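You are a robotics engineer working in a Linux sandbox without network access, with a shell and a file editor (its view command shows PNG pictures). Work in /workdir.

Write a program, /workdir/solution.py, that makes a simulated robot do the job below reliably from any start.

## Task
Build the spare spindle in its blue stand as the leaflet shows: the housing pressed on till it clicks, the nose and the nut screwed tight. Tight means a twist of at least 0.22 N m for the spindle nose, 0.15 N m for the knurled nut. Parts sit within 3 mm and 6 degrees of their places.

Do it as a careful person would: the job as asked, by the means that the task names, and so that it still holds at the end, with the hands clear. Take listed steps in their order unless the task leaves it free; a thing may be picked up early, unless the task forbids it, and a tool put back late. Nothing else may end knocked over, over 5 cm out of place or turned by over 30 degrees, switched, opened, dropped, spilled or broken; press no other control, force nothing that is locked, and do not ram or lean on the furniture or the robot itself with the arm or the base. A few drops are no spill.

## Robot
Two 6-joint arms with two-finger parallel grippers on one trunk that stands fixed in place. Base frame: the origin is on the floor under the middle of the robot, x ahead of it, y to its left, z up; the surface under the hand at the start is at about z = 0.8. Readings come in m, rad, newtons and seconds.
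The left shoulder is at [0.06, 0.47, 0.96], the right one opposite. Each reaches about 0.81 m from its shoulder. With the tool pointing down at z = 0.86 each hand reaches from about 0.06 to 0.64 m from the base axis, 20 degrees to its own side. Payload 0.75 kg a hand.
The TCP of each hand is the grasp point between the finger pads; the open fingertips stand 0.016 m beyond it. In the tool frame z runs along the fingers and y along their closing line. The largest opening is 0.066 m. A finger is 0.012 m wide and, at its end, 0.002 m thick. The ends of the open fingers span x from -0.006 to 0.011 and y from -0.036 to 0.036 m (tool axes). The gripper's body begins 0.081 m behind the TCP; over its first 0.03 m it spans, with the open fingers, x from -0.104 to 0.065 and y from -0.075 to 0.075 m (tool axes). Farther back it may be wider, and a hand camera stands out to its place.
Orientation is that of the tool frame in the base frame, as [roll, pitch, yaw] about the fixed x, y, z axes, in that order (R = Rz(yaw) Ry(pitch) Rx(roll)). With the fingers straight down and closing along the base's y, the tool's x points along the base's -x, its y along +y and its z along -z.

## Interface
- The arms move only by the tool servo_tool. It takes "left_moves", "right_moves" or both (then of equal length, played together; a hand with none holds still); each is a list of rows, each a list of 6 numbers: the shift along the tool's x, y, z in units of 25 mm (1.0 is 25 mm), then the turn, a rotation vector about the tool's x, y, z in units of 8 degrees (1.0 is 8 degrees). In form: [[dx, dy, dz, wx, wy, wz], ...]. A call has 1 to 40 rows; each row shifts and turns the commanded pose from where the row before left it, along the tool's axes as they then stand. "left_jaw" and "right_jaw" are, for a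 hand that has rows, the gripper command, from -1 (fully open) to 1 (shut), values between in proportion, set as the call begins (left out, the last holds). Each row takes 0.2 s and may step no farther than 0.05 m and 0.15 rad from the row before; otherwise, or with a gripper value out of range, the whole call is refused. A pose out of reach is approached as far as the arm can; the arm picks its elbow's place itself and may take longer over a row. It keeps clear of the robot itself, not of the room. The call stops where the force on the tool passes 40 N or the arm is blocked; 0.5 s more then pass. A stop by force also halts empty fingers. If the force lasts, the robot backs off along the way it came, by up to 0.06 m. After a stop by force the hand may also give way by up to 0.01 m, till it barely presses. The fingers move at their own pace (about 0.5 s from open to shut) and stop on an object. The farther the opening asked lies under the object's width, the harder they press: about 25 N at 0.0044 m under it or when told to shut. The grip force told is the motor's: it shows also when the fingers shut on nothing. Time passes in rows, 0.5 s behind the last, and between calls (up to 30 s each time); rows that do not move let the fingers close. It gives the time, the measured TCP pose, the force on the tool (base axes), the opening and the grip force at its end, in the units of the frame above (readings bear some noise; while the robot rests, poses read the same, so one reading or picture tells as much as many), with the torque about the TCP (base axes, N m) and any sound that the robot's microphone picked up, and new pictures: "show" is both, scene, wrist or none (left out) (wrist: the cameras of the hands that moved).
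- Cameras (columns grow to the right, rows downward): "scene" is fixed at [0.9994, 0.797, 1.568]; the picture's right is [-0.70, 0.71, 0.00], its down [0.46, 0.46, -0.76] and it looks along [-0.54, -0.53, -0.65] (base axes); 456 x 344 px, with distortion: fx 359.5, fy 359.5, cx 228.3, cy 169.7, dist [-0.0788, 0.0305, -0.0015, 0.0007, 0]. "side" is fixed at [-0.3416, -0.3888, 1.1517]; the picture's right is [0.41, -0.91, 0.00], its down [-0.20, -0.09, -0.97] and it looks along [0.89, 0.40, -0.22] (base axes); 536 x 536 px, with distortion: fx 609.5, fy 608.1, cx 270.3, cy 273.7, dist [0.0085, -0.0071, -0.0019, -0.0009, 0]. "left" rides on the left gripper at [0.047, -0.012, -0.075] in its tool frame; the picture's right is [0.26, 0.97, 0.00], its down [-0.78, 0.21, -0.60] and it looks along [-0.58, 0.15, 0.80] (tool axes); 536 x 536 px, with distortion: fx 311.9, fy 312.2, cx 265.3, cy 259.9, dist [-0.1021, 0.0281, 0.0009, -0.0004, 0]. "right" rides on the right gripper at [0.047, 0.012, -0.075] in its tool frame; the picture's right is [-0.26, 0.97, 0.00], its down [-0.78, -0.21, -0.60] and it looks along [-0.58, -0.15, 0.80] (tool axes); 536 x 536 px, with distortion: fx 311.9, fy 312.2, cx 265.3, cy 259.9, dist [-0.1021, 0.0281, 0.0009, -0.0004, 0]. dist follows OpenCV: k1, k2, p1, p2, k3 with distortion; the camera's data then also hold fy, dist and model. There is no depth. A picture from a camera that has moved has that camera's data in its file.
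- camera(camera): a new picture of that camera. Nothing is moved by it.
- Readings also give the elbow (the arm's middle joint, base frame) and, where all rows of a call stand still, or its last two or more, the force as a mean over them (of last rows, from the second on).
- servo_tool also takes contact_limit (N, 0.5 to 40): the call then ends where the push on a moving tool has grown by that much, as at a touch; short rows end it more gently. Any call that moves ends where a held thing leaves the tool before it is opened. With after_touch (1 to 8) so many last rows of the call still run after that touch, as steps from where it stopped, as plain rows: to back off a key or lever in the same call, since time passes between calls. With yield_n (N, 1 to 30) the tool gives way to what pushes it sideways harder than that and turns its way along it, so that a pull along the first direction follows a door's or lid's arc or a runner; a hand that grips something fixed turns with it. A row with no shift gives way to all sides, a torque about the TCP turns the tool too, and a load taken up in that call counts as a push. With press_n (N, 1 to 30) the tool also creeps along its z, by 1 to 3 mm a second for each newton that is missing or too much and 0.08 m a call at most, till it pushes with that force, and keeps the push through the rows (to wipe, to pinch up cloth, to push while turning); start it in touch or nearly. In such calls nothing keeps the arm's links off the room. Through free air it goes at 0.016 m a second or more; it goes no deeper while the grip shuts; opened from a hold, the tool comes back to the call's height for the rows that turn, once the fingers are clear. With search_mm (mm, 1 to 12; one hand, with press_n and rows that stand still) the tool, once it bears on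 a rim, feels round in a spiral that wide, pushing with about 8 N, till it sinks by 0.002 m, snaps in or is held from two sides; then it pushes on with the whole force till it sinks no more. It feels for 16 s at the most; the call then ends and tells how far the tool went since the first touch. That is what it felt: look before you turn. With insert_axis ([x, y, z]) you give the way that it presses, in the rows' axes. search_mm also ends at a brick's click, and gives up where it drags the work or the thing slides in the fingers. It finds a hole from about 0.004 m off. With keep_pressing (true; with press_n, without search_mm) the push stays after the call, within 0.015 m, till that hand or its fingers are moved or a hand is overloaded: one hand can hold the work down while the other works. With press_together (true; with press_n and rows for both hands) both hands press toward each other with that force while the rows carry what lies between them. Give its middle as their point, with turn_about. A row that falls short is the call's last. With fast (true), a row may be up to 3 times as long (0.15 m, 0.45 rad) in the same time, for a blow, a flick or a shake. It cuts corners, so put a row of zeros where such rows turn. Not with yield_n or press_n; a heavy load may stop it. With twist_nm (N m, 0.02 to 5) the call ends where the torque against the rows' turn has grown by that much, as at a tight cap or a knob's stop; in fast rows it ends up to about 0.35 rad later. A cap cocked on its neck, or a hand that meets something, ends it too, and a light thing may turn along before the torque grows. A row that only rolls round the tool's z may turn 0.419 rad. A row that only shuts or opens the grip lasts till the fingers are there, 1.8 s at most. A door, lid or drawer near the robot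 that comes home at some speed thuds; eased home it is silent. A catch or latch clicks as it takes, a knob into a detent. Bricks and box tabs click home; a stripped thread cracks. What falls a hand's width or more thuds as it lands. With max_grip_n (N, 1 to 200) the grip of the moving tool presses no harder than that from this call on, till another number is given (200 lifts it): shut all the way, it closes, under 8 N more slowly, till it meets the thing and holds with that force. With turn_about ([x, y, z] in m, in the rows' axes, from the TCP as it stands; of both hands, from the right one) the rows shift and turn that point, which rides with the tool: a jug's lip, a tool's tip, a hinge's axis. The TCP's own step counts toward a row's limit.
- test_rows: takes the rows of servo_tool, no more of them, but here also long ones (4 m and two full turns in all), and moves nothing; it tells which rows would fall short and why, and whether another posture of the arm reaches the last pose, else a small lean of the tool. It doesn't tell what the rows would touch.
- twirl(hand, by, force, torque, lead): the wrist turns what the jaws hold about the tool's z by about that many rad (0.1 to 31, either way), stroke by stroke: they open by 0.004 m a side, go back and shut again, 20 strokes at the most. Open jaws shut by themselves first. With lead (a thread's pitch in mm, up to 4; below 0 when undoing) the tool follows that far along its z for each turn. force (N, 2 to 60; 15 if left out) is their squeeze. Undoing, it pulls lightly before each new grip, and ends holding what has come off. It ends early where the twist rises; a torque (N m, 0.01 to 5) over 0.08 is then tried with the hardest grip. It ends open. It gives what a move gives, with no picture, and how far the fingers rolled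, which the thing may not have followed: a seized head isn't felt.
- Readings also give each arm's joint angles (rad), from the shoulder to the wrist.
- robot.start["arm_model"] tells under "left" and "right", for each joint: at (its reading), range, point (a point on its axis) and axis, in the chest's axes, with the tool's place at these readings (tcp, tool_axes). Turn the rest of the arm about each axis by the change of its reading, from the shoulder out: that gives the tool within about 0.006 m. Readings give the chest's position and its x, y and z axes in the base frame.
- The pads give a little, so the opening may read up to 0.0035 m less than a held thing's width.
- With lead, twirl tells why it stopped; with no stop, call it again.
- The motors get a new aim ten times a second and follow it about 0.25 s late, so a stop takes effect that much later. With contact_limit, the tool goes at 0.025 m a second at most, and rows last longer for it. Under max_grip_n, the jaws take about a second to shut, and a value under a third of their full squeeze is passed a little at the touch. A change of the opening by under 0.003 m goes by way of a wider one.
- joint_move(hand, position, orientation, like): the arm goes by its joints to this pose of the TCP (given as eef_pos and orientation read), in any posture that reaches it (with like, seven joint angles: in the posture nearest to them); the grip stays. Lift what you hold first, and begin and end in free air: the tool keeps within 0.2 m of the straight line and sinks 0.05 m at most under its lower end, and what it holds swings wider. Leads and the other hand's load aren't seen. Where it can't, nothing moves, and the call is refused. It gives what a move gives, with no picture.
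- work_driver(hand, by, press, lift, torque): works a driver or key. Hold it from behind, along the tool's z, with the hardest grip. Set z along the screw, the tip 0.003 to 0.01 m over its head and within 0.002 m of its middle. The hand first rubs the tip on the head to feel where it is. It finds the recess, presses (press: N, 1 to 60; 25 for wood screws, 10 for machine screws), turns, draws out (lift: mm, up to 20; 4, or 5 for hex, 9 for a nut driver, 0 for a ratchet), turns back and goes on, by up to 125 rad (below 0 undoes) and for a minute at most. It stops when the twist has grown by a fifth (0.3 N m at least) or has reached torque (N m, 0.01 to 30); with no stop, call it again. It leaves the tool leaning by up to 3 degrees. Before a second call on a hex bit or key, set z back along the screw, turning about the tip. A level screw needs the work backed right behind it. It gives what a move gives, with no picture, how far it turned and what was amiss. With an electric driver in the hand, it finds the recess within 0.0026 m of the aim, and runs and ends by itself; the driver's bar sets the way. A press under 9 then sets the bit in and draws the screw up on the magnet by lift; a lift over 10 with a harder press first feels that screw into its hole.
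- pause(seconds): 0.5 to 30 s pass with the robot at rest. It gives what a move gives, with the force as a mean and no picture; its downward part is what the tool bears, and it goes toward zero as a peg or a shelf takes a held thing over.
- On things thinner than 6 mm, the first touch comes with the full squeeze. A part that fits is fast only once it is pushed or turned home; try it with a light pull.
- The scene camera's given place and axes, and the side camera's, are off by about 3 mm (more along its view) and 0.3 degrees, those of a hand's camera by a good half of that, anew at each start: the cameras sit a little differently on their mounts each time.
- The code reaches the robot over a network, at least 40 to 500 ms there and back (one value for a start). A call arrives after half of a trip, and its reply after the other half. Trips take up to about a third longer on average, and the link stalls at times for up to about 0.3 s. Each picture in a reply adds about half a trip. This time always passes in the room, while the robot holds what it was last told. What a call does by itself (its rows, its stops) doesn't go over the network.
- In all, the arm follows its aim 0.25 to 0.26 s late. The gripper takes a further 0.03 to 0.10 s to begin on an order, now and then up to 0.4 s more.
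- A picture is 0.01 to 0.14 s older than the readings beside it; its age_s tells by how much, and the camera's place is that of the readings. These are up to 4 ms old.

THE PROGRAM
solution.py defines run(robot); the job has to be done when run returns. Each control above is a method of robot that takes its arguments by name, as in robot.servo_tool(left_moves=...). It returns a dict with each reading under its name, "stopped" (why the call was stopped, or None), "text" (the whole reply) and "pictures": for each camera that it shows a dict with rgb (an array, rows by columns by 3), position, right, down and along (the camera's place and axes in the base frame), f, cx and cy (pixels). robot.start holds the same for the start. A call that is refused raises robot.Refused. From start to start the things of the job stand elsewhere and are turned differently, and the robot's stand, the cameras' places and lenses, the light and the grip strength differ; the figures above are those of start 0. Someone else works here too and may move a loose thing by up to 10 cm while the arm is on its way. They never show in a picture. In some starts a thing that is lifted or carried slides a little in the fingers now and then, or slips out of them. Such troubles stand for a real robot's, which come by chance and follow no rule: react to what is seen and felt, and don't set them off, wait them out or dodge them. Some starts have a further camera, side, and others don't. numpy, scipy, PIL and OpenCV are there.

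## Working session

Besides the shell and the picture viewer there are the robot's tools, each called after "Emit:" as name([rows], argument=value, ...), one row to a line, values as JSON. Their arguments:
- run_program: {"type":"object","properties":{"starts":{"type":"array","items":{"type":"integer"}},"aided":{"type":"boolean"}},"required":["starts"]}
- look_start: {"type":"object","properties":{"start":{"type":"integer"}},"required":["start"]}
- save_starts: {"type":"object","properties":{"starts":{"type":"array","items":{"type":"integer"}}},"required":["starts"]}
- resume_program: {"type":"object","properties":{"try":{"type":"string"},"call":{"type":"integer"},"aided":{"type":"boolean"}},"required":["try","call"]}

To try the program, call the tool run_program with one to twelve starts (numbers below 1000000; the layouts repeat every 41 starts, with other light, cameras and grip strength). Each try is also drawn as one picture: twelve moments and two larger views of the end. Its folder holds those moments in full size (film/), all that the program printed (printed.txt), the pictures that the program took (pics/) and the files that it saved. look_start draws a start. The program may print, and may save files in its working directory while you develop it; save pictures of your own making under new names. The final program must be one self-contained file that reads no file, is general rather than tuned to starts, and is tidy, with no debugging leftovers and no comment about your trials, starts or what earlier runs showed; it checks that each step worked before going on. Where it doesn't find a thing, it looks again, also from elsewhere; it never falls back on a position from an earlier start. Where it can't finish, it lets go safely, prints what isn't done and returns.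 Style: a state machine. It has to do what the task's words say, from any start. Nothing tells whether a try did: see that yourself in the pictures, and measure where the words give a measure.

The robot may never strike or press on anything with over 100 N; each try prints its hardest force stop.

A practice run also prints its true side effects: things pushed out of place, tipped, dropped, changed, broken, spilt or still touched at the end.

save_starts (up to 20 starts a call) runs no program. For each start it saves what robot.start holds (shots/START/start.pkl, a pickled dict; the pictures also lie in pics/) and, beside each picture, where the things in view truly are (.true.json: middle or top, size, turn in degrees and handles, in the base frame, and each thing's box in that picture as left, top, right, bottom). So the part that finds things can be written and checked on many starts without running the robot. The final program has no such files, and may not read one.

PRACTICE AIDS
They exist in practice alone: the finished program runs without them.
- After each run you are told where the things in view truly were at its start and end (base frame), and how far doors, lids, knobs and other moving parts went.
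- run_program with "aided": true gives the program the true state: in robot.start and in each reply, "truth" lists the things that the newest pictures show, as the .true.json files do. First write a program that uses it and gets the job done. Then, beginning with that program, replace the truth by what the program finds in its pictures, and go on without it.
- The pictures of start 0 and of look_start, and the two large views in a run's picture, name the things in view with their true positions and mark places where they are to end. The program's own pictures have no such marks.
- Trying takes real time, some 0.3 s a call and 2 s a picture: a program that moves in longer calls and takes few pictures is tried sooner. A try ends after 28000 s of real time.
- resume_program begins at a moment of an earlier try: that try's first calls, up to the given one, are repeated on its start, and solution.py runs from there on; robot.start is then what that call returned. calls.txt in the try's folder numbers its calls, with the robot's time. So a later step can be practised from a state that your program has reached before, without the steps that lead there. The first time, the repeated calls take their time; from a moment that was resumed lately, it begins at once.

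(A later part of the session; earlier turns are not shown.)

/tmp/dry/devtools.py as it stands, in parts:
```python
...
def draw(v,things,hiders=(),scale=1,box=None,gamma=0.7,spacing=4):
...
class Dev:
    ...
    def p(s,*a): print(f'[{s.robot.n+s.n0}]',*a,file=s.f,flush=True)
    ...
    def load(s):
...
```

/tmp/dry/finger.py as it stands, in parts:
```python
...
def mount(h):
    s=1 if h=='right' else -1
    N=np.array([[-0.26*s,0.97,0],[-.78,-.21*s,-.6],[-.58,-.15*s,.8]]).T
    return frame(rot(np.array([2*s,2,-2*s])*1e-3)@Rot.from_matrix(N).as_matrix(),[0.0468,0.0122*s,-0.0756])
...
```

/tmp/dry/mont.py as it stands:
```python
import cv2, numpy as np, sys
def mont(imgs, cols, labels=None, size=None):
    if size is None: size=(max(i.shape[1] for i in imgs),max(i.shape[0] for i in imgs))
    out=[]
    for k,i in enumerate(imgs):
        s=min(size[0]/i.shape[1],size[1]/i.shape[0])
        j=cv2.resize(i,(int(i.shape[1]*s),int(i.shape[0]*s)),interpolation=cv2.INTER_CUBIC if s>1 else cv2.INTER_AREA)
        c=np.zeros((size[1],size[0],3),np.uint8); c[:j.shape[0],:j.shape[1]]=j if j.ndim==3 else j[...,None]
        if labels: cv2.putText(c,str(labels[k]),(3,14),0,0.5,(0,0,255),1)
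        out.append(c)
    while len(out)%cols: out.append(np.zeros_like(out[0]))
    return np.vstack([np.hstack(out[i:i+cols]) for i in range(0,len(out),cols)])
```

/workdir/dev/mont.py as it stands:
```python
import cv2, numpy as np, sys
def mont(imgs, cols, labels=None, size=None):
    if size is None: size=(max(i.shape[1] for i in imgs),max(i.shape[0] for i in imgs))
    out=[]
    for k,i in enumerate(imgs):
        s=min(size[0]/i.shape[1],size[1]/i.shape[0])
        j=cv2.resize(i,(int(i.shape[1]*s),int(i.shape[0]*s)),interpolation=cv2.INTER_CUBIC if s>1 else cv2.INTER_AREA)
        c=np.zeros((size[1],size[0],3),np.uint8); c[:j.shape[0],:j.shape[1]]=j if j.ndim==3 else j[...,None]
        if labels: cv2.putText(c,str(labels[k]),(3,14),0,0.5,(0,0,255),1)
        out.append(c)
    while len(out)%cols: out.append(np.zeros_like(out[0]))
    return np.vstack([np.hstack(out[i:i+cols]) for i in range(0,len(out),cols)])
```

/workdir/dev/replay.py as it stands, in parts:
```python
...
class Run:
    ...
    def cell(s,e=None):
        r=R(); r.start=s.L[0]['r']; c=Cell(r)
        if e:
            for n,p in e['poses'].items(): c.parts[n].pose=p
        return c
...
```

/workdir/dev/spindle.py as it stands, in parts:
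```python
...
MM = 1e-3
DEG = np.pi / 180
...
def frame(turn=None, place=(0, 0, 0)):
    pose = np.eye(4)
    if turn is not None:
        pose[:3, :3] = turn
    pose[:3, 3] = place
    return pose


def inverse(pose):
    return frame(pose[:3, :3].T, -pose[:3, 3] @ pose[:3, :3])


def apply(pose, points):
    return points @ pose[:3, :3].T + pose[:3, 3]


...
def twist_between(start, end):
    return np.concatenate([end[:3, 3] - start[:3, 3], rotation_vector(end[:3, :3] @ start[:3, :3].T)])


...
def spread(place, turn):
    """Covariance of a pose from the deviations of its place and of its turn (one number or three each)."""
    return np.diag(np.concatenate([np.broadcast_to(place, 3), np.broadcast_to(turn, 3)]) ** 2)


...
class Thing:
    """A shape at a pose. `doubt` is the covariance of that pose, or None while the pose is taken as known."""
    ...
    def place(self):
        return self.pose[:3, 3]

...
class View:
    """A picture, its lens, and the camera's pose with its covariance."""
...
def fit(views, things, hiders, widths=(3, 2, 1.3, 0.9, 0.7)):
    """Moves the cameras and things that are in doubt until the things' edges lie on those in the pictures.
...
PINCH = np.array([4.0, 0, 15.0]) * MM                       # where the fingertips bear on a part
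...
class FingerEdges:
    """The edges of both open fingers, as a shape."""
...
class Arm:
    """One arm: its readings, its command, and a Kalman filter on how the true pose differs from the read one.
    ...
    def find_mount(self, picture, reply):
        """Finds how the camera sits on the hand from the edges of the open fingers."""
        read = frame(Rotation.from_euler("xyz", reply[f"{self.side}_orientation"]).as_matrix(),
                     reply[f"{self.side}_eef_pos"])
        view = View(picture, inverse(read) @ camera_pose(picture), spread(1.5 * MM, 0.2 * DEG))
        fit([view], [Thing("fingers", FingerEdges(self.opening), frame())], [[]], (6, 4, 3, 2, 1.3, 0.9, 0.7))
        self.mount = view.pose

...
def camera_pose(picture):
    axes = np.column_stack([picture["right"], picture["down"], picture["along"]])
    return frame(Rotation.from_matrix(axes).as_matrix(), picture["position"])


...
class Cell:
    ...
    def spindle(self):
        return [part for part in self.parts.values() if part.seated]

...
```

```bash
cd /workdir; grep -E "hold (left|right) open 1[0-6]\.|screwing" runs/04[0-8]*/notes.txt runs/039*/notes.txt | tr -s ' ' | cut -c1-170 | head -70
```

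```text
runs/040_start82/notes.txt:[296] screwing left 17.0 -17.42485105757734 -122.42485105757734 [ 0.34 0.92 -0.17]
runs/040_start82/notes.txt:[360] screwing left 17.0 -17.42485105757734 -122.42485105757734 [ 0.34 0.92 -0.17]
runs/040_start82/notes.txt:[387] screwing left 17.0 -17.42485105757734 -122.42485105757734 [ 0.34 0.92 -0.17]
runs/040_start82/notes.txt:[449] screwing left 17.0 -17.42485105757734 -122.42485105757734 [ 0.34 0.92 -0.17]
runs/040_start85/notes.txt:[297] screwing left 31.0 2.50056809620962 -87.49943190379038 [0.24 0.97 0. ]
runs/040_start85/notes.txt:[367] screwing left 31.0 2.50056809620962 -87.49943190379038 [0.24 0.97 0. ]
runs/040_start85/notes.txt:[402] screwing left 31.0 2.50056809620962 -87.49943190379038 [0.24 0.97 0. ]
runs/040_start85/notes.txt:[429] screwing left 31.0 2.50056809620962 -87.49943190379038 [0.24 0.97 0. ]
runs/040_start92/notes.txt:[315] screwing right 17.0 135.25334173489085 22.75334173489088 [ 0.35 -0.92 -0.17]
runs/040_start92/notes.txt:[368] screwing right 17.0 135.25334173489085 22.75334173489088 [ 0.91 -0.41 0. ]
runs/040_start92/notes.txt:[387] screwing right 17.0 135.25334173489085 22.75334173489088 [ 0.35 -0.92 -0.17]
runs/040_start92/notes.txt:[406] screwing right 17.0 135.25334173489085 7.7533417348908795 [ 0.78 -0.63 0. ]
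runs/042_start85/notes.txt:[297] screwing left 31.0 2.50056809620962 -87.49943190379038 [0.24 0.97 0. ]
runs/042_start85/notes.txt:[586] screwing left 46.0 10.090199464086291 -87.4098005359137 [-0.02 0.98 0.17]
runs/042_start85/notes.txt:[599] hold right open 14.1 pinch [ 0.8 2.3 164. ] F [-4.5 -3.5 0.6]
runs/042_start85/notes.txt:[733] screwing left 46.0 9.9944095610057 -87.5055904389943 [-0.02 0.98 0.17]
runs/042_start85/notes.txt:[746] hold right open 14.2 pinch [ 0.7 2.2 162.7] F [-3.6 -2.9 0.7]
runs/042_start85/notes.txt:[771] screwing left 46.0 10.086096585503665 -87.41390341449633 [-0.02 0.98 0.17]
runs/042_start85/notes.txt:[786] hold right open 14.4 pinch [ 0.3 1.4 164.2] F [1.9 1.2 0.6]
runs/042_start85/notes.txt:[813] screwing left 46.0 10.100070150947426 -87.39992984905257 [-0.02 0.98 0.17]
runs/042_start85/notes.txt:[827] hold right open 14.0 pinch [ 0.6 2.2 164.4] F [ 1.2 0.8 -0.9]
runs/043_start85/notes.txt:[586] screwing left 46.0 10.090199464086291 -87.4098005359137 [-0.02 0.98 0.17]
runs/044_start85/notes.txt:[586] screwing left 46.0 10.090199464086291 -87.4098005359137 [-0.02 0.98 0.17]
runs/044_start85/notes.txt:[599] hold right open 14.1 pinch [ 0.4 1.4 164.4] F [-6.4 -4.1 -0.1]
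runs/045_start85/notes.txt:[586] screwing left 46.0 10.090199464086291 -87.4098005359137 [-0.02 0.98 0.17]
runs/045_start85/notes.txt:[599] hold right open 14.0 pinch [ 0. 0.9 164.4] F [-4.1 -3.1 -0.5]
runs/046_start85/notes.txt:[586] screwing left 46.0 10.090199464086291 -87.4098005359137 [-0.02 0.98 0.17]
runs/046_start85/notes.txt:[599] hold right open 14.0 pinch [ 0.8 2. 164.3] F [-3.8 -4.3 -0.7]
runs/047_start85/notes.txt:[586] screwing left 46.0 10.090199464086291 -87.4098005359137 [-0.02 0.98 0.17]
runs/047_start85/notes.txt:[599] hold right open 14.0 pinch [ 0.4 1.6 164.4] F [-1.7 -2.6 -0.1]
runs/048_start127/notes.txt:[340] screwing right 17.0 138.30675356263424 18.306753562634263 [ 0.87 -0.5 0. ]
runs/048_start127/notes.txt:[537] screwing right 17.0 138.3737059852094 3.373705985209407 [ 0.26 -0.97 0. ]
runs/048_start127/notes.txt:[550] hold left open 14.2 pinch [ 0.7 -1.7 161.5] F [-0.4 0.1 -1.8]
runs/048_start42/notes.txt:[285] screwing left 24.0 14.108765059480014 -120.89123494052 [0.11 0.99 0. ]
runs/048_start42/notes.txt:[504] screwing left 38.0 14.222445556934849 -120.77755444306514 [0.11 0.98 0.17]
runs/048_start42/notes.txt:[517] hold right open 14.1 pinch [ -0.1 0.3 163.8] F [-0.7 -0.9 -1.2]
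runs/048_start42/notes.txt:[591] screwing left 38.0 14.224275917123993 -120.775724082876 [0.11 0.98 0.17]
runs/048_start42/notes.txt:[611] screwing left 38.0 14.252839434939627 -120.74716056506038 [0.11 0.98 0.17]
runs/048_start42/notes.txt:[624] hold right open 13.8 pinch [ 0.9 -0.4 163.4] F [-2.9 -2.7 -1.8]
runs/048_start63/notes.txt:[313] screwing right 17.0 135.37724535038254 22.877245350382548 [ 0.9 -0.43 0. ]
runs/048_start63/notes.txt:[557] screwing right 17.0 112.85529567131042 7.855295671310425 [ 0.34 -0.94 0. ]
runs/048_start63/notes.txt:[569] hold left open 14.4 pinch [ 0.2 -0.5 162.2] F [-0.1 1.8 -1. ]
runs/048_start63/notes.txt:[585] screwing right 17.0 112.90068921992234 7.900689219922348 [ 0.34 -0.94 0. ]
runs/048_start63/notes.txt:[598] hold left open 14.0 pinch [ 0.4 -1.9 161.9] F [ 0.3 0.8 -0.4]
runs/048_start95/notes.txt:[294] screwing right 17.0 130.17902066568826 17.679020665688256 [ 0.88 -0.48 0. ]
runs/048_start95/notes.txt:[532] screwing right 17.0 130.17066149935812 -49.82933850064189 [ 0.28 -0.94 0.17]
runs/048_start95/notes.txt:[546] hold left open 13.0 pinch [ 0.4 -0.2 166.6] F [ 4.5 -5.3 0.8]
runs/048_start95/notes.txt:[565] screwing right 17.0 130.06603543700916 -49.93396456299083 [ 0.28 -0.94 0.17]
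runs/048_start95/notes.txt:[578] hold left open 13.2 pinch [ 1.7 -1.1 165.4] F [-1.7 2.4 0.4]
runs/048_start95/notes.txt:[597] screwing right 17.0 130.02761292763427 -49.97238707236572 [ 0.28 -0.94 0.17]
runs/048_start95/notes.txt:[617] screwing right 17.0 130.04186947669476 -49.95813052330526 [ 0.28 -0.94 0.17]
```

```bash
cd /workdir; ls runs/048_start95/my | tail -30 | head -24; ls runs/048_start95/pics | tail -30 | head -30; sed -n 1,80p dev/devtools.py
```

```text
092_check.jpg
095_grip.jpg
096_grip.jpg
097_lift.jpg
098_set_down.jpg
101_grip.jpg
102_grip.jpg
103_lift.jpg
104_align.jpg
105_align.jpg
106_insert.jpg
107_insert.jpg
108_insert.jpg
109_check.jpg
110_screw.jpg
111_screw.jpg
112_screw.jpg
113_screw.jpg
114_check.jpg
115_screw.jpg
116_screw.jpg
117_screw.jpg
118_screw.jpg
119_check.jpg
619_right.json
619_right.png
623_left.json
623_left.png
625_left.json
625_left.png
635_right.json
635_right.png
637_right.json
637_right.png
652_left.json
652_left.png
652_right.json
652_right.png
657_left.json
657_left.png
659_left.json
659_left.png
673_left.json
673_left.png
673_right.json
673_right.png
677_left.json
677_left.png
679_left.json
679_left.png
694_left.json
694_left.png
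694_right.json
694_right.png
import sys; sys.path.insert(0,'/workdir/dev')
import os
os.environ.setdefault('OMP_NUM_THREADS','1')
import spindle; from spindle import *
from logw import Log, load
from mont import mont
import pickle, time, copy
np.set_printoptions(precision=2,suppress=True,linewidth=170)
cv2.setNumThreads(1)
COL=[(0,0,255),(0,255,0),(255,0,255),(0,255,255),(255,255,0)]
def draw(v,things,hiders=(),scale=1,box=None,gamma=0.7,spacing=4):
    im=cv2.resize(((v.rgb[...,::-1]/255.)**gamma*255).astype(np.uint8),None,fx=scale,fy=scale,interpolation=cv2.INTER_CUBIC)
    for k,t in enumerate(things):
        P=v.outline(t,hiders,spacing)[0]
        if len(P):
            for u in (v.project(apply(t.pose,P))+0.5)*scale-0.5: cv2.circle(im,(int(u[0]*16),int(u[1]*16)),11,COL[k%5],-1,cv2.LINE_AA,4)
    if box is not None:
        x0,y0,x1,y1=[int(b*scale) for b in box]; P=400*scale; im=cv2.copyMakeBorder(im,P,P,P,P,0)[y0+P:y1+P,x0+P:x1+P]
    return im
def crop(v,things,hiders,centre,half=90,scale=3,**kw):
    u=np.clip(v.project(centre),0,535); return draw(v,things,hiders,scale,(int(u[0])-half,int(u[1])-half,int(u[0])+half,int(u[1])+half),**kw)
def truth_pose(t,part,S):
    """upright guess from a truth entry"""
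    return frame(None,np.array(t['centre'])-S-part.shape.middle)
def tilt(p): return np.degrees(angle_between(p[:3,2],UP))
class Dev:
    """logging, pictures and checkpoints for practice runs"""
    def __init__(s,robot):
        s.robot=Log(robot); s.f=open('notes.txt','w'); s.k=0; s.name=os.path.basename(os.getcwd()); s.start=int(s.name.split('start')[1].split('_')[0]); s.cell=None; s.n0=0
        spindle.note=s.note; os.makedirs('my',exist_ok=True); s.t0=time.time(); s.S=None; s.fits=open('fits.pkl','wb')
    def p(s,*a): print(f'[{s.robot.n+s.n0}]',*a,file=s.f,flush=True)
    def note(s,what,*a):
        c=s.cell
        if a and isinstance(a[0],dict):
            views,part,support=a[:3]; s.k+=1; ims=[]; things=[t for v,t in support if v is list(views.values())[0]]
            for arm,v in views.items():
                ims.append(crop(v,things[::-1],c.hiders(arm),part.middle,134,2)); 
            cv2.imwrite(f'my/{s.k:03d}_{what}.jpg',np.hstack(ims))
            pickle.dump(dict(n=s.robot.n,k=s.k,what=what,part=part.name,views={a_.side:(v.pose,np.packbits(v.mask),a_.tool,a_.opening) for a_,v in views.items()},things={t.name:t.pose for t in c.known_parts()}),s.fits); s.fits.flush()
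            s.p(f'#{s.k}',what,part.name,part.place*1e3,'tilt',(part.axis[:2]*57.3).round(1),' '.join(f'{t.name.split()[-1]}:{n}/{w:.2f}' for (v,t),(n,w) in support.items() if n and (isinstance(t,Part) or t.name=='stand')),*a[3:])
        elif a and isinstance(a[0],Arm):
            arm=a[0]; x=''
            if arm.held: G=arm.in_hand; x=f'grip pt {(apply(G,UP*arm.held.grip)-PINCH)*1e3} lean {np.degrees(np.arctan2(-G[0,2],-G[2,2])):.1f} side {np.degrees(G[1,2]):.1f}'
            s.p(what,arm.side,f'open {arm.opening*1e3:.1f}','pinch',apply(arm.tool,PINCH)*1e3,'F',arm.force,x,*[y for y in a[1:] if not isinstance(y,Thing)])
        else: s.p(what,*a)
    def save(s,label,extra=None):
        c=s.cell; r=s.robot.pause(seconds=0.5); c.take(r); c.robot=None; os.makedirs('/workdir/ckpt',exist_ok=True)
        pickle.dump((c,label,extra,s.robot.n+s.n0,s.S),open(f"/workdir/ckpt/{s.start}_{r['time_s']:.1f}.pkl",'wb')); c.robot=s.robot
        s.p('CHECKPOINT',label,'call',s.robot.n+s.n0,'time',r['time_s'],'real',round(time.time()-s.t0),'cpu',round(time.process_time()))
    def load(s):
        t=s.robot.start['time_s']
        if t<0.5: return None
        import glob
        for f in sorted(glob.glob(f'/workdir/ckpt/{s.start}_*.pkl'),key=lambda f:abs(float(f.split('_')[-1][:-4])-t))[:6]:
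            c,label,extra,s.n0,s.S=pickle.load(open(f,'rb'))
            if max(np.abs(Arm(a.side,s.robot.start).q-a.q).max() for a in c.arms)<0.012: break
        else: raise SystemExit('no checkpoint fits')
        print('resuming',f,t,label); c.robot=s.robot; s.cell=c; c.furniture=furniture(); c.fixtures=fixtures(); c.dice=np.random.default_rng(0)
        for a in c.arms:
            if not hasattr(a,'edges'): a.edges=np.array([a.sag-SLACK,a.sag+SLACK])
        for n,p in c.parts.items():
            q=Part(n); q.pose=p.pose; p.__dict__.update({k:v for k,v in q.__dict__.items() if k in('shape','grip','entry','seat','width')})
        return label,extra
    def truth(s,names,cams=('scene',)):
        T={}
        for cam in cams: T.update({t['name']:t for t in s.robot.camera(camera=cam).get('truth',[])})
        for n in names:
            if n in T: s.p('TRUTH',n,(np.array(T[n]['centre'])-s.S-s.cell.parts[n].shape.middle)*1e3,'tilt',T[n]['tilt'],'yaw',T[n]['yaw'],(np.array(T[n]['foot_top_z'])-0.81)*1e3)
        return T
def start_truth(start):
    import json,glob
    T={}
    for k in range(start%41,41,41):
        for f in glob.glob(f'/workdir/shots/{k}/pics/*.true.json'): T.update({t['name']:t for t in json.load(open(f))['things']})
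    return T
def aided_setup(d):
    robot=d.robot; c=d.cell=Cell(robot); T=start_truth(d.start); d.S=np.r_[T['spindle build stand']['centre'][:2],0.81]
    for a in c.arms: a.base=frame(None,-d.S)
    for n,p in c.parts.items():
        if n in T: p.pose=truth_pose(T[n],p,d.S)
```

```bash
cd /workdir; rm -f v/a.png; python - <<'E'
import cv2,numpy as np
r='runs/048_start95/'
a=cv2.imread(r+'my/111_screw.jpg'); b=cv2.imread(r+'pics/625_left.png'); c=cv2.imread('runs/048_start63/my/'+sorted(f for f in __import__('os').listdir('runs/048_start63/my') if 'screw' in f)[-3])
print(a.shape,b.shape,c.shape)
cv2.imwrite('v/a.png',np.hstack([a,b,c]))
E
```

```text
(536, 536, 3) (536, 536, 3) (536, 536, 3)
```

View /workdir/v/a.png

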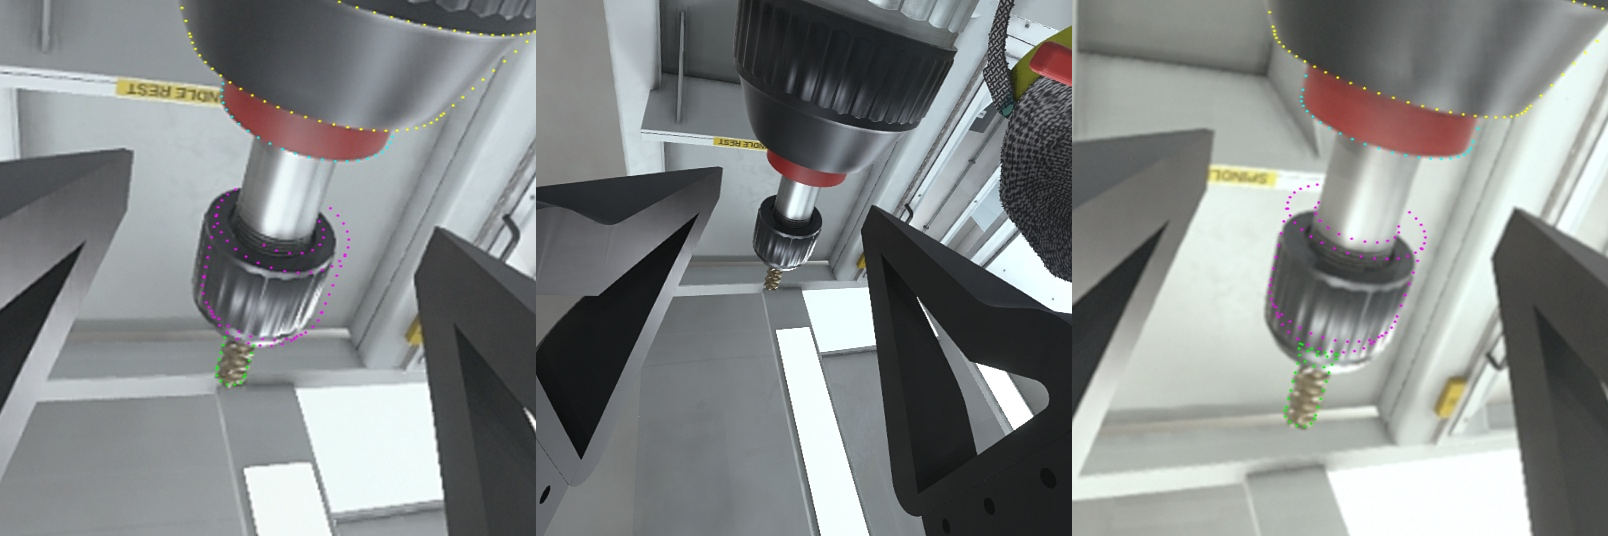

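```bash
cd /workdir/dev; cat > t61.py <<'E'
from devtools import *
import glob
for run,n in (('048_start95',532),('048_start42',504),('048_start63',557),('048_start127',537),('042_start85',586)):
    f=glob.glob(f'/workdir/runs/{run}/ck/{n}_*SCREW.pkl')[0]
    j,name,n0=pickle.load(open(f,'rb'))
    print(run,' '.join(f"{p.name.split()[-1]}{(p.place[:2]*1e3).round(1)}" for p in j.cell.spindle()))
E
python t61.py; cat /workdir/src/40_vision.py
```

```text
048_start95 cover[-0.5  0.5] bearing[-0.8  0.2] rotor[-0.9 -0.1] housing[-0.2  0.4] fan[-0.7  0.3] bearing[-0.8  0.2] nose[-0.9  0. ] ring[-0.8  0.1] collet[-1.4 -0.5] burr[-1.1 -0.2] nut[0.5 1.2]
048_start42 cover[ 0.1 -0.8] bearing[ 0.4 -0.4] rotor[-0.1 -0.4] housing[-0.9  0.2] fan[-0.8  0.1] bearing[-0.9  0. ] nose[ 0.6 -0.1] ring[ 0.6 -0. ] collet[0.8 0.3] burr[0.2 0.4] nut[ 0.7 -0.1]
048_start63 cover[ 0.  -0.7] bearing[ 0.2 -0.1] rotor[-0.1 -0.3] housing[ 0.4 -0. ] fan[0.3 0.1] bearing[0.4 0. ] nose[ 0.1 -0.4] ring[-0.1  0.1] collet[ 0.3 -0.3] burr[-0.1 -0.4] nut[ 0.2 -0.9]
048_start127 cover[ 0.1 -0.4] bearing[0.1 0.7] rotor[-0.7 -0.3] housing[-0.1  0.2] fan[-0.3  0.6] bearing[-0.   0.6] nose[-0.4  0.3] ring[-0.4  0.6] collet[-0.   1.6] burr[-0.6  1.5] nut[-0.2  1.1]
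042_start85 cover[ 0.4 -0.5] bearing[ 0.3 -0.5] rotor[0.7 0.5] housing[ 0.3 -0. ] fan[ 0.6 -0.4] bearing[ 0.4 -0.4] nose[ 0.6 -0.1] ring[0.4 0.4] collet[1.  0.5] burr[1.  0.7] nut[1.4 0.3]
# ---------------------------------------------------------------- pictures

class View:
    """A picture, its lens, and the camera's pose with its covariance."""

    def __init__(self, picture, pose, doubt=None, mask=None):
        self.rgb, self.pose, self.expected, self.doubt = picture["rgb"], pose, pose, doubt
        self.focal = np.array([picture["f"], picture.get("fy", picture["f"])])
        self.centre = np.array([picture["cx"], picture["cy"]])
        self.distortion = np.array(picture.get("dist", np.zeros(5)), float)
        self.size = np.array(self.rgb.shape[1::-1])
        self.smooth = cv2.GaussianBlur(self.rgb.astype(np.float32), (0, 0), 0.7)
        self.mask = np.zeros(self.rgb.shape[:2], np.uint8) if mask is None else mask
        self.agreement = 0.0

    @property
    def eye(self):
        return self.pose[:3, 3]

    def pixels(self, local):
        flat = np.clip(local[..., :2] / np.maximum(local[..., 2:], 1e-3), -2, 2)
        x, y = flat[..., 0], flat[..., 1]
        k1, k2, p1, p2, k3 = self.distortion
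        r = x * x + y * y
        gain = 1 + r * (k1 + r * (k2 + r * k3))
        return np.stack([x * gain + 2 * p1 * x * y + p2 * (r + 2 * x * x),
                         y * gain + p1 * (r + 2 * y * y) + 2 * p2 * x * y], -1) * self.focal + self.centre

    def project(self, points):
        return self.pixels((points - self.eye) @ self.pose[:3, :3])

    def rays(self, pixels):
        lens = np.array([[self.focal[0], 0, self.centre[0]], [0, self.focal[1], self.centre[1]], [0, 0, 1]])
        flat = cv2.undistortPointsIter(np.array(pixels, float).reshape(-1, 1, 2), lens, self.distortion, None, None,
                                       (cv2.TERM_CRITERIA_COUNT, 12, 0)).reshape(-1, 2)
        return unit(np.column_stack([flat, np.ones(len(flat))])) @ self.pose[:3, :3].T

    def on_level(self, pixels, z):
        rays = self.rays(pixels)
        return self.eye + rays * ((z - self.eye[2]) / np.minimum(rays[:, 2:], -1e-3))

    def shows(self, points):
        """Which points fall inside the picture and beside the hand's own fingers."""
        pixels = self.project(points)
        ok = ((points - self.eye) @ self.pose[:3, 2] > 0.02) & (pixels > 3).all(-1) & (pixels < self.size - 4).all(-1)
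        ok[ok] = self.mask[pixels[ok, 1].astype(int), pixels[ok, 0].astype(int)] == 0
        return ok

    def colours(self, pixels):
        pixels = pixels.astype(np.float32)
        return cv2.remap(self.smooth, pixels[..., 0], pixels[..., 1], cv2.INTER_LINEAR, borderMode=cv2.BORDER_REPLICATE)

    def outline(self, thing, hiders=(), spacing=3.0):
        """The visible edges of a thing, in its own frame: points, tangents, labels."""
        eye = apply(inverse(thing.pose), self.eye)
        step = spacing * np.linalg.norm(eye - thing.shape.middle) / self.focal[0]
        points, tangents, normals, labels = thing.shape.edges(eye, step)
        lifted = points + normals * 0.15 * MM
        placed = apply(thing.pose, lifted)
        ok = self.shows(placed)
        ok[ok] = ~thing.shape.hides(lifted[ok], eye)
        for hider in hiders:
            if hider is not thing and ok.any():
                ok[ok] = ~hider.hides(placed[ok], self.eye)
        return points[ok], tangents[ok], labels[ok]

    def across(self, points, tangents):
        """Pixels of edge points, the edges' normals there, and how far a point's shift moves it along that normal."""
        pixels = self.project(points)
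        slopes = (self.project(points[:, None] + np.eye(3) * 1e-5) - pixels[:, None]) / 1e-5
        along = unit(np.einsum("nij,ni->nj", slopes, tangents))
        normals = np.stack([along[:, 1], -along[:, 0]], 1)
        return pixels, normals, np.einsum("nij,nj->ni", slopes, normals)

    def steps(self, pixels, normals, reach):
        """Offsets and strengths (0 to 1) of the steps in colour along each normal."""
        k = np.arange(-reach - 1, reach + 2)
        line = pixels[:, None] + k[:, None] * normals[:, None]
        aside = 1.2 * np.stack([-normals[:, 1], normals[:, 0]], 1)[:, None]
        colour = (self.colours(line) + self.colours(line + aside) + self.colours(line - aside)) / 3
        slope = np.linalg.norm(colour[:, 2:] - colour[:, :-2], axis=2) / 2
        a, b, c = slope[:, :-2], slope[:, 1:-1], slope[:, 2:]
        offsets = k[2:-2] + np.clip(0.5 * (a - c) / np.minimum(a - 2 * b + c, -1e-6), -0.5, 0.5)
        contrast = (b / (colour[:, 2:-2].mean(2) + 25)) ** 2
        return offsets, np.where((b > a) & (b >= c), contrast / (contrast + 0.06 ** 2), 0)

    def edge_maps(self, blur):
        """Blurred edge strength for each of twelve directions."""
        gx, gy = (cv2.Sobel(self.smooth, cv2.CV_32F, *d) / 8 for d in ((1, 0), (0, 1)))
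        xx, yy, xy = (gx * gx).sum(2), (gy * gy).sum(2), (gx * gy).sum(2)
        contrast = (xx + yy) / (self.smooth.mean(2) + 25) ** 2
        strength = contrast / (contrast + 0.06 ** 2) * (self.mask == 0)
        direction = np.arctan2(2 * xy, xx - yy) / 2
        return np.array([cv2.GaussianBlur((strength * np.cos(direction - k * np.pi / 12) ** 8).astype(np.float32),
                                          (0, 0), blur) for k in range(12)])

    def edge_score(self, maps, pixels, normals):
        direction = np.round(np.arctan2(normals[..., 1], normals[..., 0]) * 12 / np.pi).astype(int) % 12
        whole = np.round(pixels).astype(int)
        inside = np.clip(whole, 0, self.size - 1)
        return maps[direction, inside[..., 1], inside[..., 0]] * (whole == inside).all(-1)


def nearest_steps(offsets, strengths, expected, width):
    """Where the picture's edge lies near each expected offset, and how surely there is one."""
    weight = strengths * np.exp(-0.5 * ((offsets - expected[:, None]) / width) ** 2)
    total = weight.sum(1)
    return (weight * offsets).sum(1) / (total + 1e-9), total / (total + 0.15)


def fit(views, things, hiders, widths=(3, 2, 1.3, 0.9, 0.7)):
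    """Moves the cameras and things that are in doubt until the things' edges lie on those in the pictures.

    `hiders` lists for each view what may stand in the way. Returns for each view and thing how many edge points
    were in sight and what share of them was found.
    """
    free = [item for item in list(views) + list(things) if item.doubt is not None]
    slot = {item: np.arange(6 * k, 6 * k + 6) for k, item in enumerate(free)}
    first = {item: item.expected if item in views else item.pose for item in free}
    prior = np.zeros((6 * len(free),) * 2)
    for item in free:
        prior[np.ix_(slot[item], slot[item])] = np.linalg.inv(item.doubt)
    support, outlines, matrix = {}, {}, prior
    for stage, width in enumerate(widths):
        if stage % 2 == 0:
            outlines = {(view, thing): view.outline(thing, hidden, 3.0 if width < 1.5 else 4.5)
                        for view, hidden in zip(views, hiders) for thing in things}
        terms = []
        for (view, thing), (points, tangents, _) in outlines.items():
            support[view, thing] = (len(points), 0.0)
            if len(points):
                points = apply(thing.pose, points)
                pixels, normals, pull = view.across(points, tangents @ thing.pose[:3, :3].T)
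                jacobian = np.zeros((len(points), len(prior)))
                for item, sign in ((view, -1), (thing, 1)):
                    if item in slot:
                        jacobian[:, slot[item]] = sign * np.hstack([pull, cross(points - item.pose[:3, 3], pull)])
                terms.append((view, thing, jacobian, *view.steps(pixels, normals, int(2.5 * width + 2))))
        so_far = np.concatenate([twist_between(first[item], item.pose) for item in free] + [[]])
        change = np.zeros(len(prior))
        for _ in range(5):
            matrix, vector = prior.copy(), -prior @ so_far
            for view, thing, jacobian, offsets, strengths in terms:
                offset, sure = nearest_steps(offsets, strengths, jacobian @ change, width)
                weighted = jacobian.T * sure / (2 * width) ** 2
                matrix += weighted @ jacobian
                vector += weighted @ offset
                support[view, thing] = (len(sure), sure.mean())
            change = np.linalg.solve(matrix, vector)
        for item in free:
            item.pose = moved(item.pose, change[slot[item]])
    doubt = np.linalg.inv(matrix)
    for item in free:
        item.doubt = doubt[np.ix_(slot[item], slot[item])]
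    return support


def turn_onto_edges(view, things, pivot, span, step):
    """Turns the camera about a pivot, within a span, to where the things' edges match best."""
    outlines = [(thing, *view.outline(thing, things, 7.0)[:2]) for thing in things]
    points = np.vstack([apply(thing.pose, p) for thing, p, _ in outlines])
    if len(points) == 0:
        return
    normals = view.across(points, np.vstack([t @ thing.pose[:3, :3].T for thing, _, t in outlines]))[1]
    maps = view.edge_maps(0.45 * step * view.focal[0])
    turns = Rotation.from_rotvec(list(itertools.product(np.arange(-span, span + 1e-6, step), repeat=3))).as_matrix()
    scores = np.concatenate([view.edge_score(maps, view.project((points - pivot) @ batch + pivot), normals).sum(1)
                             for batch in np.array_split(turns, 1 + len(turns) // 200)])
    view.pose = turned_about(view.pose, pivot, turns[scores.argmax()])
```

```bash
cd /workdir/dev; cat logw.py; cat > t62.py <<'E'
from devtools import *
import glob
def fits(run):
    f=open(f'/workdir/runs/{run}/fits.pkl','rb'); R=[]
    while True:
        try: R.append(pickle.load(f))
        except EOFError: return R
ims=[]
for run,n in (('048_start95',532),('048_start42',504),('048_start63',557),('048_start127',537)):
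    j,name,n0=pickle.load(open(glob.glob(f'/workdir/runs/{run}/ck/{n}_*SCREW.pkl')[0],'rb')); c=j.cell
    L=load(f'/workdir/runs/{run}/log.pkl')
    print(run,[(a.side,(a.mount[:3,3]*1e3).round(1)) for a in c.arms])
    for e in fits(run):
        if e['n']>n and 'take<screw' in e['who']:
            side,(pose,doubt,agr,mask,tool,op)=list(e['views'].items())[0]
            pic=[l for l in L if l['n']==e['n']][0]['r']['pictures'][side]
            for p in c.spindle(): p.pose=frame(None,(-0.0005,0,e['poses'][p.name][2,3]))
            v=View(pic,pose,spread(8*MM,3*DEG),np.unpackbits(mask).reshape(536,536))
            th=c.spindle()[3:]
            s=fit([v],th,[th],(7,5,4,3,2,1.3,0.9,0.7))
            ax=np.array([-0.0005,0,0.165]); ax0=np.r_[e['poses']['rotor'][:2,3],0.165]
            m=inverse(tool)@pose
            print(' ',e['n'],round(agr,2),'axis in tool: then',(apply(inverse(tool),ax0)-PINCH)*1e3,'refit',(apply(m@inverse(v.pose),ax)-PINCH)*1e3,'turn',twist_between(pose,v.pose)[3:]/DEG,' '.join(f'{t.name.split()[-1]}:{k}/{w:.2f}' for (_,t),(k,w) in s.items() if k>10))
            if len(ims)<6 and e['n']<n+9 and (run.endswith('95') or run.endswith('42')): ims.append(draw(v,th,th,1))
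cv2.imwrite('/workdir/v/a.png',np.hstack(ims[:3]))
E
rm -f ../v/a.png; python t62.py
```

```text
"""Development wrapper: logs every call and reply."""
import pickle, cv2, numpy as np, time, os
class Log:
    def __init__(s, robot, path='log.pkl'):
        s._r=robot; s.Refused=robot.Refused; s.start=robot.start; s.n=0; s._f=open(path,'wb'); s.tag=''
        s._put('start',{},robot.start,0)
    def _put(s,name,kw,r,dt):
        q=dict(r)
        if 'pictures' in q and q['pictures']:
            q['pictures']={c:{**p,'rgb':cv2.imencode('.png',np.ascontiguousarray(p['rgb']))[1]} for c,p in q['pictures'].items()}
        pickle.dump(dict(n=s.n,name=name,kw=kw,r=q,dt=dt,tag=s.tag),s._f); s._f.flush()
    def __getattr__(s,name):
        f=getattr(s._r,name)
        def g(**kw):
            t=time.time(); s.n+=1
            try: r=f(**kw)
            except s.Refused as e:
                s._put(name,kw,{'refused':str(e)},time.time()-t); raise
            s._put(name,kw,r,time.time()-t); s.last=r; return r
        return g
def load(path,decode=True):
    out=[]
    with open(path,'rb') as f:
        while True:
            try: e=pickle.load(f)
            except EOFError: break
            if decode:
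                for p in (e['r'].get('pictures') or {}).values(): p['rgb']=cv2.imdecode(p['rgb'],1)
            if out and e['name']=='camera': e['r']={**{k:x for k,x in out[-1]['r'].items() if k!='pictures'},**e['r']}
            out.append(e)
    return out
048_start95 [('left', array([ 49.2, -12.2, -80.3])), ('right', array([ 45.6,  14.1, -74.4]))]
  537 0.58 axis in tool: then [ 4.63 -3.08 26.06] refit [ 3.87 -3.1  25.71] turn [1.38 0.55 0.07] nose:221/0.70 ring:41/0.75 collet:43/0.24 burr:44/0.44 nut:165/0.62
  539 0.57 axis in tool: then [ 6.69 -2.13  7.8 ] refit [ 6.2  -2.28  7.26] turn [0.94 0.53 0.04] nose:239/0.68 ring:47/0.70 collet:54/0.13 burr:45/0.53 nut:191/0.59
  569 0.59 axis in tool: then [-0.52 -3.52 27.61] refit [-0.79 -3.48 27.47] turn [0.42 0.12 0.07] nose:236/0.70 ring:41/0.84 collet:45/0.23 burr:43/0.43 nut:161/0.66
  571 0.58 axis in tool: then [ 1.15 -1.22 10.02] refit [ 0.82 -1.08 10.01] turn [0.5  0.08 0.07] nose:258/0.68 ring:43/0.85 collet:52/0.24 burr:43/0.50 nut:180/0.66
  601 0.58 axis in tool: then [ 2.31 -4.67 29.15] refit [ 1.56 -4.79 29.22] turn [1.22 0.52 0.11] nose:223/0.69 ring:41/0.83 collet:41/0.19 burr:42/0.43 nut:161/0.65
  603 0.58 axis in tool: then [ 2.09 -2.66  9.45] refit [ 1.65 -2.7   9.19] turn [0.72 0.31 0.04] nose:253/0.67 ring:47/0.81 collet:52/0.14 burr:43/0.50 nut:187/0.60
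  621 0.6 axis in tool: then [ 0.75 -3.82 28.67] refit [ 0.25 -3.87 28.39] turn [0.8  0.37 0.05] nose:230/0.69 ring:41/0.82 collet:45/0.21 burr:43/0.47 nut:161/0.61
  623 0.58 axis in tool: then [ 3.01 -0.6   8.6 ] refit [ 2.58 -0.64  8.24] turn [0.75 0.34 0.06] nose:253/0.65 ring:47/0.82 collet:52/0.18 burr:43/0.53 nut:187/0.60
048_start42 [('left', array([ 45.7, -11.2, -75.8])), ('right', array([ 47. ,  12.6, -77.8]))]
  508 0.64 axis in tool: then [ 2.17  4.05 23.03] refit [ 2.32  3.64 23.36] turn [0.12 0.29 0.22] nose:229/0.71 ring:43/0.80 collet:44/0.18 burr:45/0.62 nut:173/0.50
  510 0.64 axis in tool: then [1.16 0.55 9.71] refit [ 1.18 -0.02 10.07] turn [-0.11  0.12  0.18] nose:257/0.70 ring:47/0.81 collet:53/0.22 burr:45/0.54 nut:188/0.50
  595 0.59 axis in tool: then [-2.73 -2.87 26.13] refit [-0.99 -3.63 27.38] turn [ 2.82 -0.53  0.21] housing:12/0.68 nose:248/0.62 ring:39/0.28 collet:46/0.32 burr:41/0.54 nut:166/0.55
  597 0.57 axis in tool: then [-3.38  1.03 10.64] refit [-1.98  0.14 11.81] turn [ 2.22 -0.53  0.19] housing:13/0.60 nose:273/0.61 ring:43/0.27 collet:54/0.18 burr:45/0.57 nut:184/0.57
  615 0.59 axis in tool: then [-0.93 -3.31 28.11] refit [ 0.8  -4.09 29.46] turn [ 2.85 -0.58  0.2 ] housing:11/0.75 nose:235/0.62 ring:41/0.29 collet:46/0.40 burr:41/0.51 nut:162/0.53
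  617 0.54 axis in tool: then [-3.81 -0.63  7.44] refit [-2.45 -1.52  8.66] turn [ 2.09 -0.62  0.15] housing:13/0.39 nose:283/0.61 ring:41/0.15 collet:52/0.21 burr:45/0.54 nut:189/0.57
048_start63 [('left', array([ 45.4, -11.9, -74.6])), ('right', array([ 44.8,  10.6, -75.3]))]
  560 0.61 axis in tool: then [-3.92 -5.08 31.82] refit [-3.91 -5.05 31.82] turn [-0.04  0.13 -0.06] nose:205/0.64 ring:47/0.81 collet:41/0.10 burr:54/0.59 nut:172/0.51
  562 0.58 axis in tool: then [-0.57  0.89  7.59] refit [-0.62  0.87  7.53] turn [ 0.13  0.14 -0.03] nose:232/0.66 ring:55/0.69 collet:50/0.16 burr:54/0.52 nut:198/0.50
  589 0.56 axis in tool: then [ 0.1  -1.27 29.13] refit [-0.12 -1.19 28.5 ] turn [ 0.65  0.27 -0.12] nose:199/0.64 ring:49/0.67 collet:36/0.08 burr:80/0.48 nut:188/0.35
  591 0.53 axis in tool: then [0.19 1.34 9.19] refit [0.13 1.27 8.89] turn [0.26 0.03 0.04] nose:226/0.65 ring:53/0.73 collet:43/0.16 burr:80/0.49 nut:211/0.30
048_start127 [('left', array([ 49.5, -11.7, -76.6])), ('right', array([ 45.3,  12.9, -73.5]))]
  541 0.62 axis in tool: then [-7.87  0.28 30.62] refit [-8.06  0.87 29.77] turn [ 0.63  0.1  -0.05] housing:20/0.39 nose:239/0.69 ring:43/0.77 collet:42/0.12 burr:50/0.55 nut:164/0.49
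  543 0.61 axis in tool: then [-0.34  0.51  7.87] refit [-0.41  1.13  7.12] turn [ 0.22 -0.07 -0.04] nose:245/0.65 ring:51/0.79 collet:50/0.10 burr:52/0.52 nut:196/0.46
```

```bash
cd /workdir/dev; cat > t63.py <<'E'
from devtools import *
import glob
def one(start,side,show=False):
    a=Arm(side,start); pic=start['pictures'][side]
    read=frame(Rotation.from_euler("xyz",start[f"{side}_orientation"]).as_matrix(),start[f"{side}_eef_pos"])
    given=inverse(read)@camera_pose(pic); a.find_mount(pic,start)
    v=View(pic,a.mount); th=Thing('f',FingerEdges(a.opening),frame()); s=fit([v],[th],[[]],(0.7,))
    d=twist_between(given,a.mount)
    return given,a.mount,d[:3]@given[:3,:3]*1e3,s[v,th][1],draw(v,[th],(),2,(0,100,536,480)) if show else None,a.opening
if __name__=='__main__':
  ims=[];D=[]
  for run in sorted(glob.glob('/workdir/runs/04[08]_*'))+sorted(glob.glob('/workdir/runs/039_*')):
    with open(run+'/log.pkl','rb') as f: e=pickle.load(f)
    st=e['r']
    for p in st['pictures'].values(): p['rgb']=cv2.imdecode(p['rgb'],1)
    for side in('left','right'):
        g,m,d,sh,im,op=one(st,side,run.endswith('95'))
        print(run[-8:],side,(g[:3,3]*1e3).round(1),(m[:3,3]*1e3).round(1),d.round(1),round(sh,2),round(st['pictures'][side]['f']),round(op*1e3,1))
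        if im is not None: ims.append(im)
  for k in range(41):
    st=pickle.load(open(f'/workdir/shots/{k}/start.pkl','rb'))
    for side in('left','right'): D.append(one(st,side)[2])
  D=np.array(D); print(D.mean(0),D.std(0),np.sort(D[:,2]).round(1))
  cv2.imwrite('/workdir/v/a.png',np.vstack(ims))
E
rm -f ../v/a.png; python t63.py
```

```text
_start82 left [ 47.8 -12.8 -75.4] [ 48.7 -12.  -78.3] [ 1.   1.2 -2.8] 0.84 312 66.2
_start82 right [ 47.5  12.5 -76.1] [ 46.2  11.7 -74.2] [-0.4  0.1  2.4] 0.85 312 65.8
_start85 left [ 47.8 -12.6 -75.1] [ 45.6 -11.4 -72.3] [0.6 0.3 3.7] 0.79 312 65.9
_start85 right [ 47.5  12.9 -75.9] [ 48.1  13.4 -77.1] [ 0.4  0.2 -1.4] 0.85 312 65.8
_start86 left [ 47.4 -11.7 -75.4] [ 46.6 -11.1 -76.7] [ 0.4  1.4 -0.5] 0.83 312 66.1
_start86 right [ 47.4  13.  -76. ] [ 45.9  11.  -73.2] [-1.6 -0.1  3.4] 0.85 312 66.0
_start92 left [ 48.  -11.9 -75.5] [ 46.7 -13.  -74.3] [-1.4  0.   1.5] 0.83 312 66.0
_start92 right [ 47.5  12.4 -76.2] [ 48.1  10.7 -78.3] [-1.8  1.2 -1.8] 0.85 312 66.2
start127 left [ 46.6 -12.3 -75.6] [ 49.5 -11.7 -76.6] [ 1.3 -1.5 -2.4] 0.85 312 65.9
start127 right [ 46.9  12.1 -76. ] [ 45.3  12.9 -73.5] [ 1.2 -0.5  2.7] 0.84 312 66.2
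_start42 left [ 46.6 -12.4 -75.6] [ 45.7 -11.2 -75.8] [1.  1.  0.6] 0.84 312 66.1
_start42 right [ 46.8  12.4 -76. ] [ 47.   12.6 -77.8] [ 0.1  0.9 -1.5] 0.83 312 65.8
_start63 left [ 46.9 -12.1 -75.8] [ 45.4 -11.9 -74.6] [-0.2  0.5  1.8] 0.82 312 66.2
_start63 right [ 46.8  12.8 -76. ] [ 44.8  10.6 -75.3] [-1.6  1.6  2.1] 0.85 312 65.9
_start95 left [ 47.3 -13.4 -75.6] [ 49.2 -12.2 -80.3] [ 1.7  1.6 -4.7] 0.52 312 66.2
_start95 right [ 47.4  11.9 -76.4] [ 45.6  14.1 -74.4] [ 2.5 -0.2  2.2] 0.84 312 65.9
_start45 left [ 46.3 -13.1 -75. ] [ 48.3 -13.6 -74.6] [-0.  -1.9 -1. ] 0.84 312 66.1
_start45 right [ 46.7  12.3 -76.3] [ 45.6  11.  -73.2] [-1.  -0.7  3.3] 0.85 312 66.1
_start51 left [ 47.7 -12.9 -75.5] [ 48.8 -14.6 -79.7] [-1.4  1.3 -4.3] 0.84 312 65.9
_start51 right [ 47.3  12.4 -76. ] [ 47.5  11.9 -76.5] [-0.6  0.3 -0.5] 0.85 312 66.1
_start54 left [ 47.4 -13.2 -75.5] [ 46.3 -11.3 -76.5] [1.6 1.9 0. ] 0.83 312 65.9
_start54 right [ 47.3  12.2 -76.2] [ 47.9  11.5 -75.2] [-0.8 -0.9  0.6] 0.83 312 66.0
_start58 left [ 46.4 -12.9 -75.2] [ 50.8 -13.6 -78.8] [ 0.4 -1.4 -5.5] 0.83 312 66.2
_start58 right [ 47.   12.1 -75.7] [ 47.6  12.8 -76.3] [ 0.4 -0.2 -0.9] 0.84 312 66.3
_start59 left [ 47.  -13.1 -75.5] [ 49.6 -11.9 -76.8] [ 1.8 -1.  -2.3] 0.84 312 65.9
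_start59 right [ 47.1  12.2 -76.1] [ 46.1  11.8 -74.2] [-0.2 -0.3  2.2] 0.85 312 66.1
_start61 left [ 46.9 -11.6 -75.4] [ 46.5 -12.6 -77.6] [-1.   1.5 -1.7] 0.84 312 66.1
_start61 right [ 46.5  12.5 -76.1] [ 46.2  12.9 -76.9] [ 0.5  0.7 -0.5] 0.85 312 66.2
_start65 left [ 48.2 -12.8 -75.5] [ 46.5 -11.4 -72.9] [0.9 0.1 3.2] 0.81 312 65.9
_start65 right [ 47.7  12.6 -76. ] [ 46.5  12.9 -76.7] [0.6 1.3 0.1] 0.85 312 65.6
_start69 left [ 46.4 -12.1 -75.6] [ 46.2 -12.1 -75.4] [-0.1  0.   0.3] 0.83 312 66.0
_start69 right [ 46.7  12.7 -76. ] [ 43.   12.2 -72.8] [0.4 1.  4.7] 0.83 312 65.9
_start72 left [ 47.8 -13.2 -75.1] [ 48.5 -11.  -75.6] [ 2.3  0.1 -0.4] 0.83 312 66.2
_start72 right [ 47.6  12.5 -75.5] [ 47.7  12.1 -76.4] [-0.4  0.5 -0.7] 0.81 312 66.0
_start75 left [ 46.4 -12.1 -75.5] [ 45.5 -12.3 -76.3] [-0.4  1.1 -0.1] 0.85 312 65.9
_start75 right [ 46.8  12.3 -75.8] [ 46.9  10.6 -74.7] [-1.6 -0.4  1.1] 0.85 312 66.1
_start76 left [ 48.1 -12.1 -75.1] [ 44.6 -11.4 -74.2] [-0.2  2.3  2.8] 0.81 312 66.0
_start76 right [ 47.6  13.  -75.8] [ 44.6  11.1 -73.5] [-1.1  1.3  3.9] 0.82 312 66.1
_start79 left [ 46.9 -11.8 -75.3] [ 47.  -13.6 -75.6] [-1.7 -0.3 -0.6] 0.84 312 65.9
_start79 right [ 46.5  12.8 -75.9] [ 46.3  11.5 -75.2] [-1.3 -0.1  0.9] 0.85 312 65.9
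[0.14 0.24 0.18] [1.05 1.25 2.06] [-6.2 -3.7 -3.6 -3.5 -3.5 -2.9 -2.6 -2.4 -2.4 -2.3 -2.  -1.9 -1.6 -1.6 -1.6 -1.5 -1.5 -1.5 -1.5 -1.3 -1.3 -1.3 -1.3 -1.1 -1.1 -1.  -0.8 -0.7 -0.4 -0.4 -0.4 -0.3 -0.3
 -0.3 -0.3 -0.2 -0.2 -0.1 -0.1 -0.1  0.2  0.3  0.3  0.6  0.6  0.6  0.7  0.7  0.7  0.7  0.8  0.9  0.9  1.   1.   1.   1.   1.2  1.2  1.2  1.4  1.5  1.6  1.8  2.   2.
  2.2  2.4  2.4  2.5  2.6  2.6  2.6  2.9  2.9  3.1  3.2  3.4  3.9  4.1  4.2  4.7]
```

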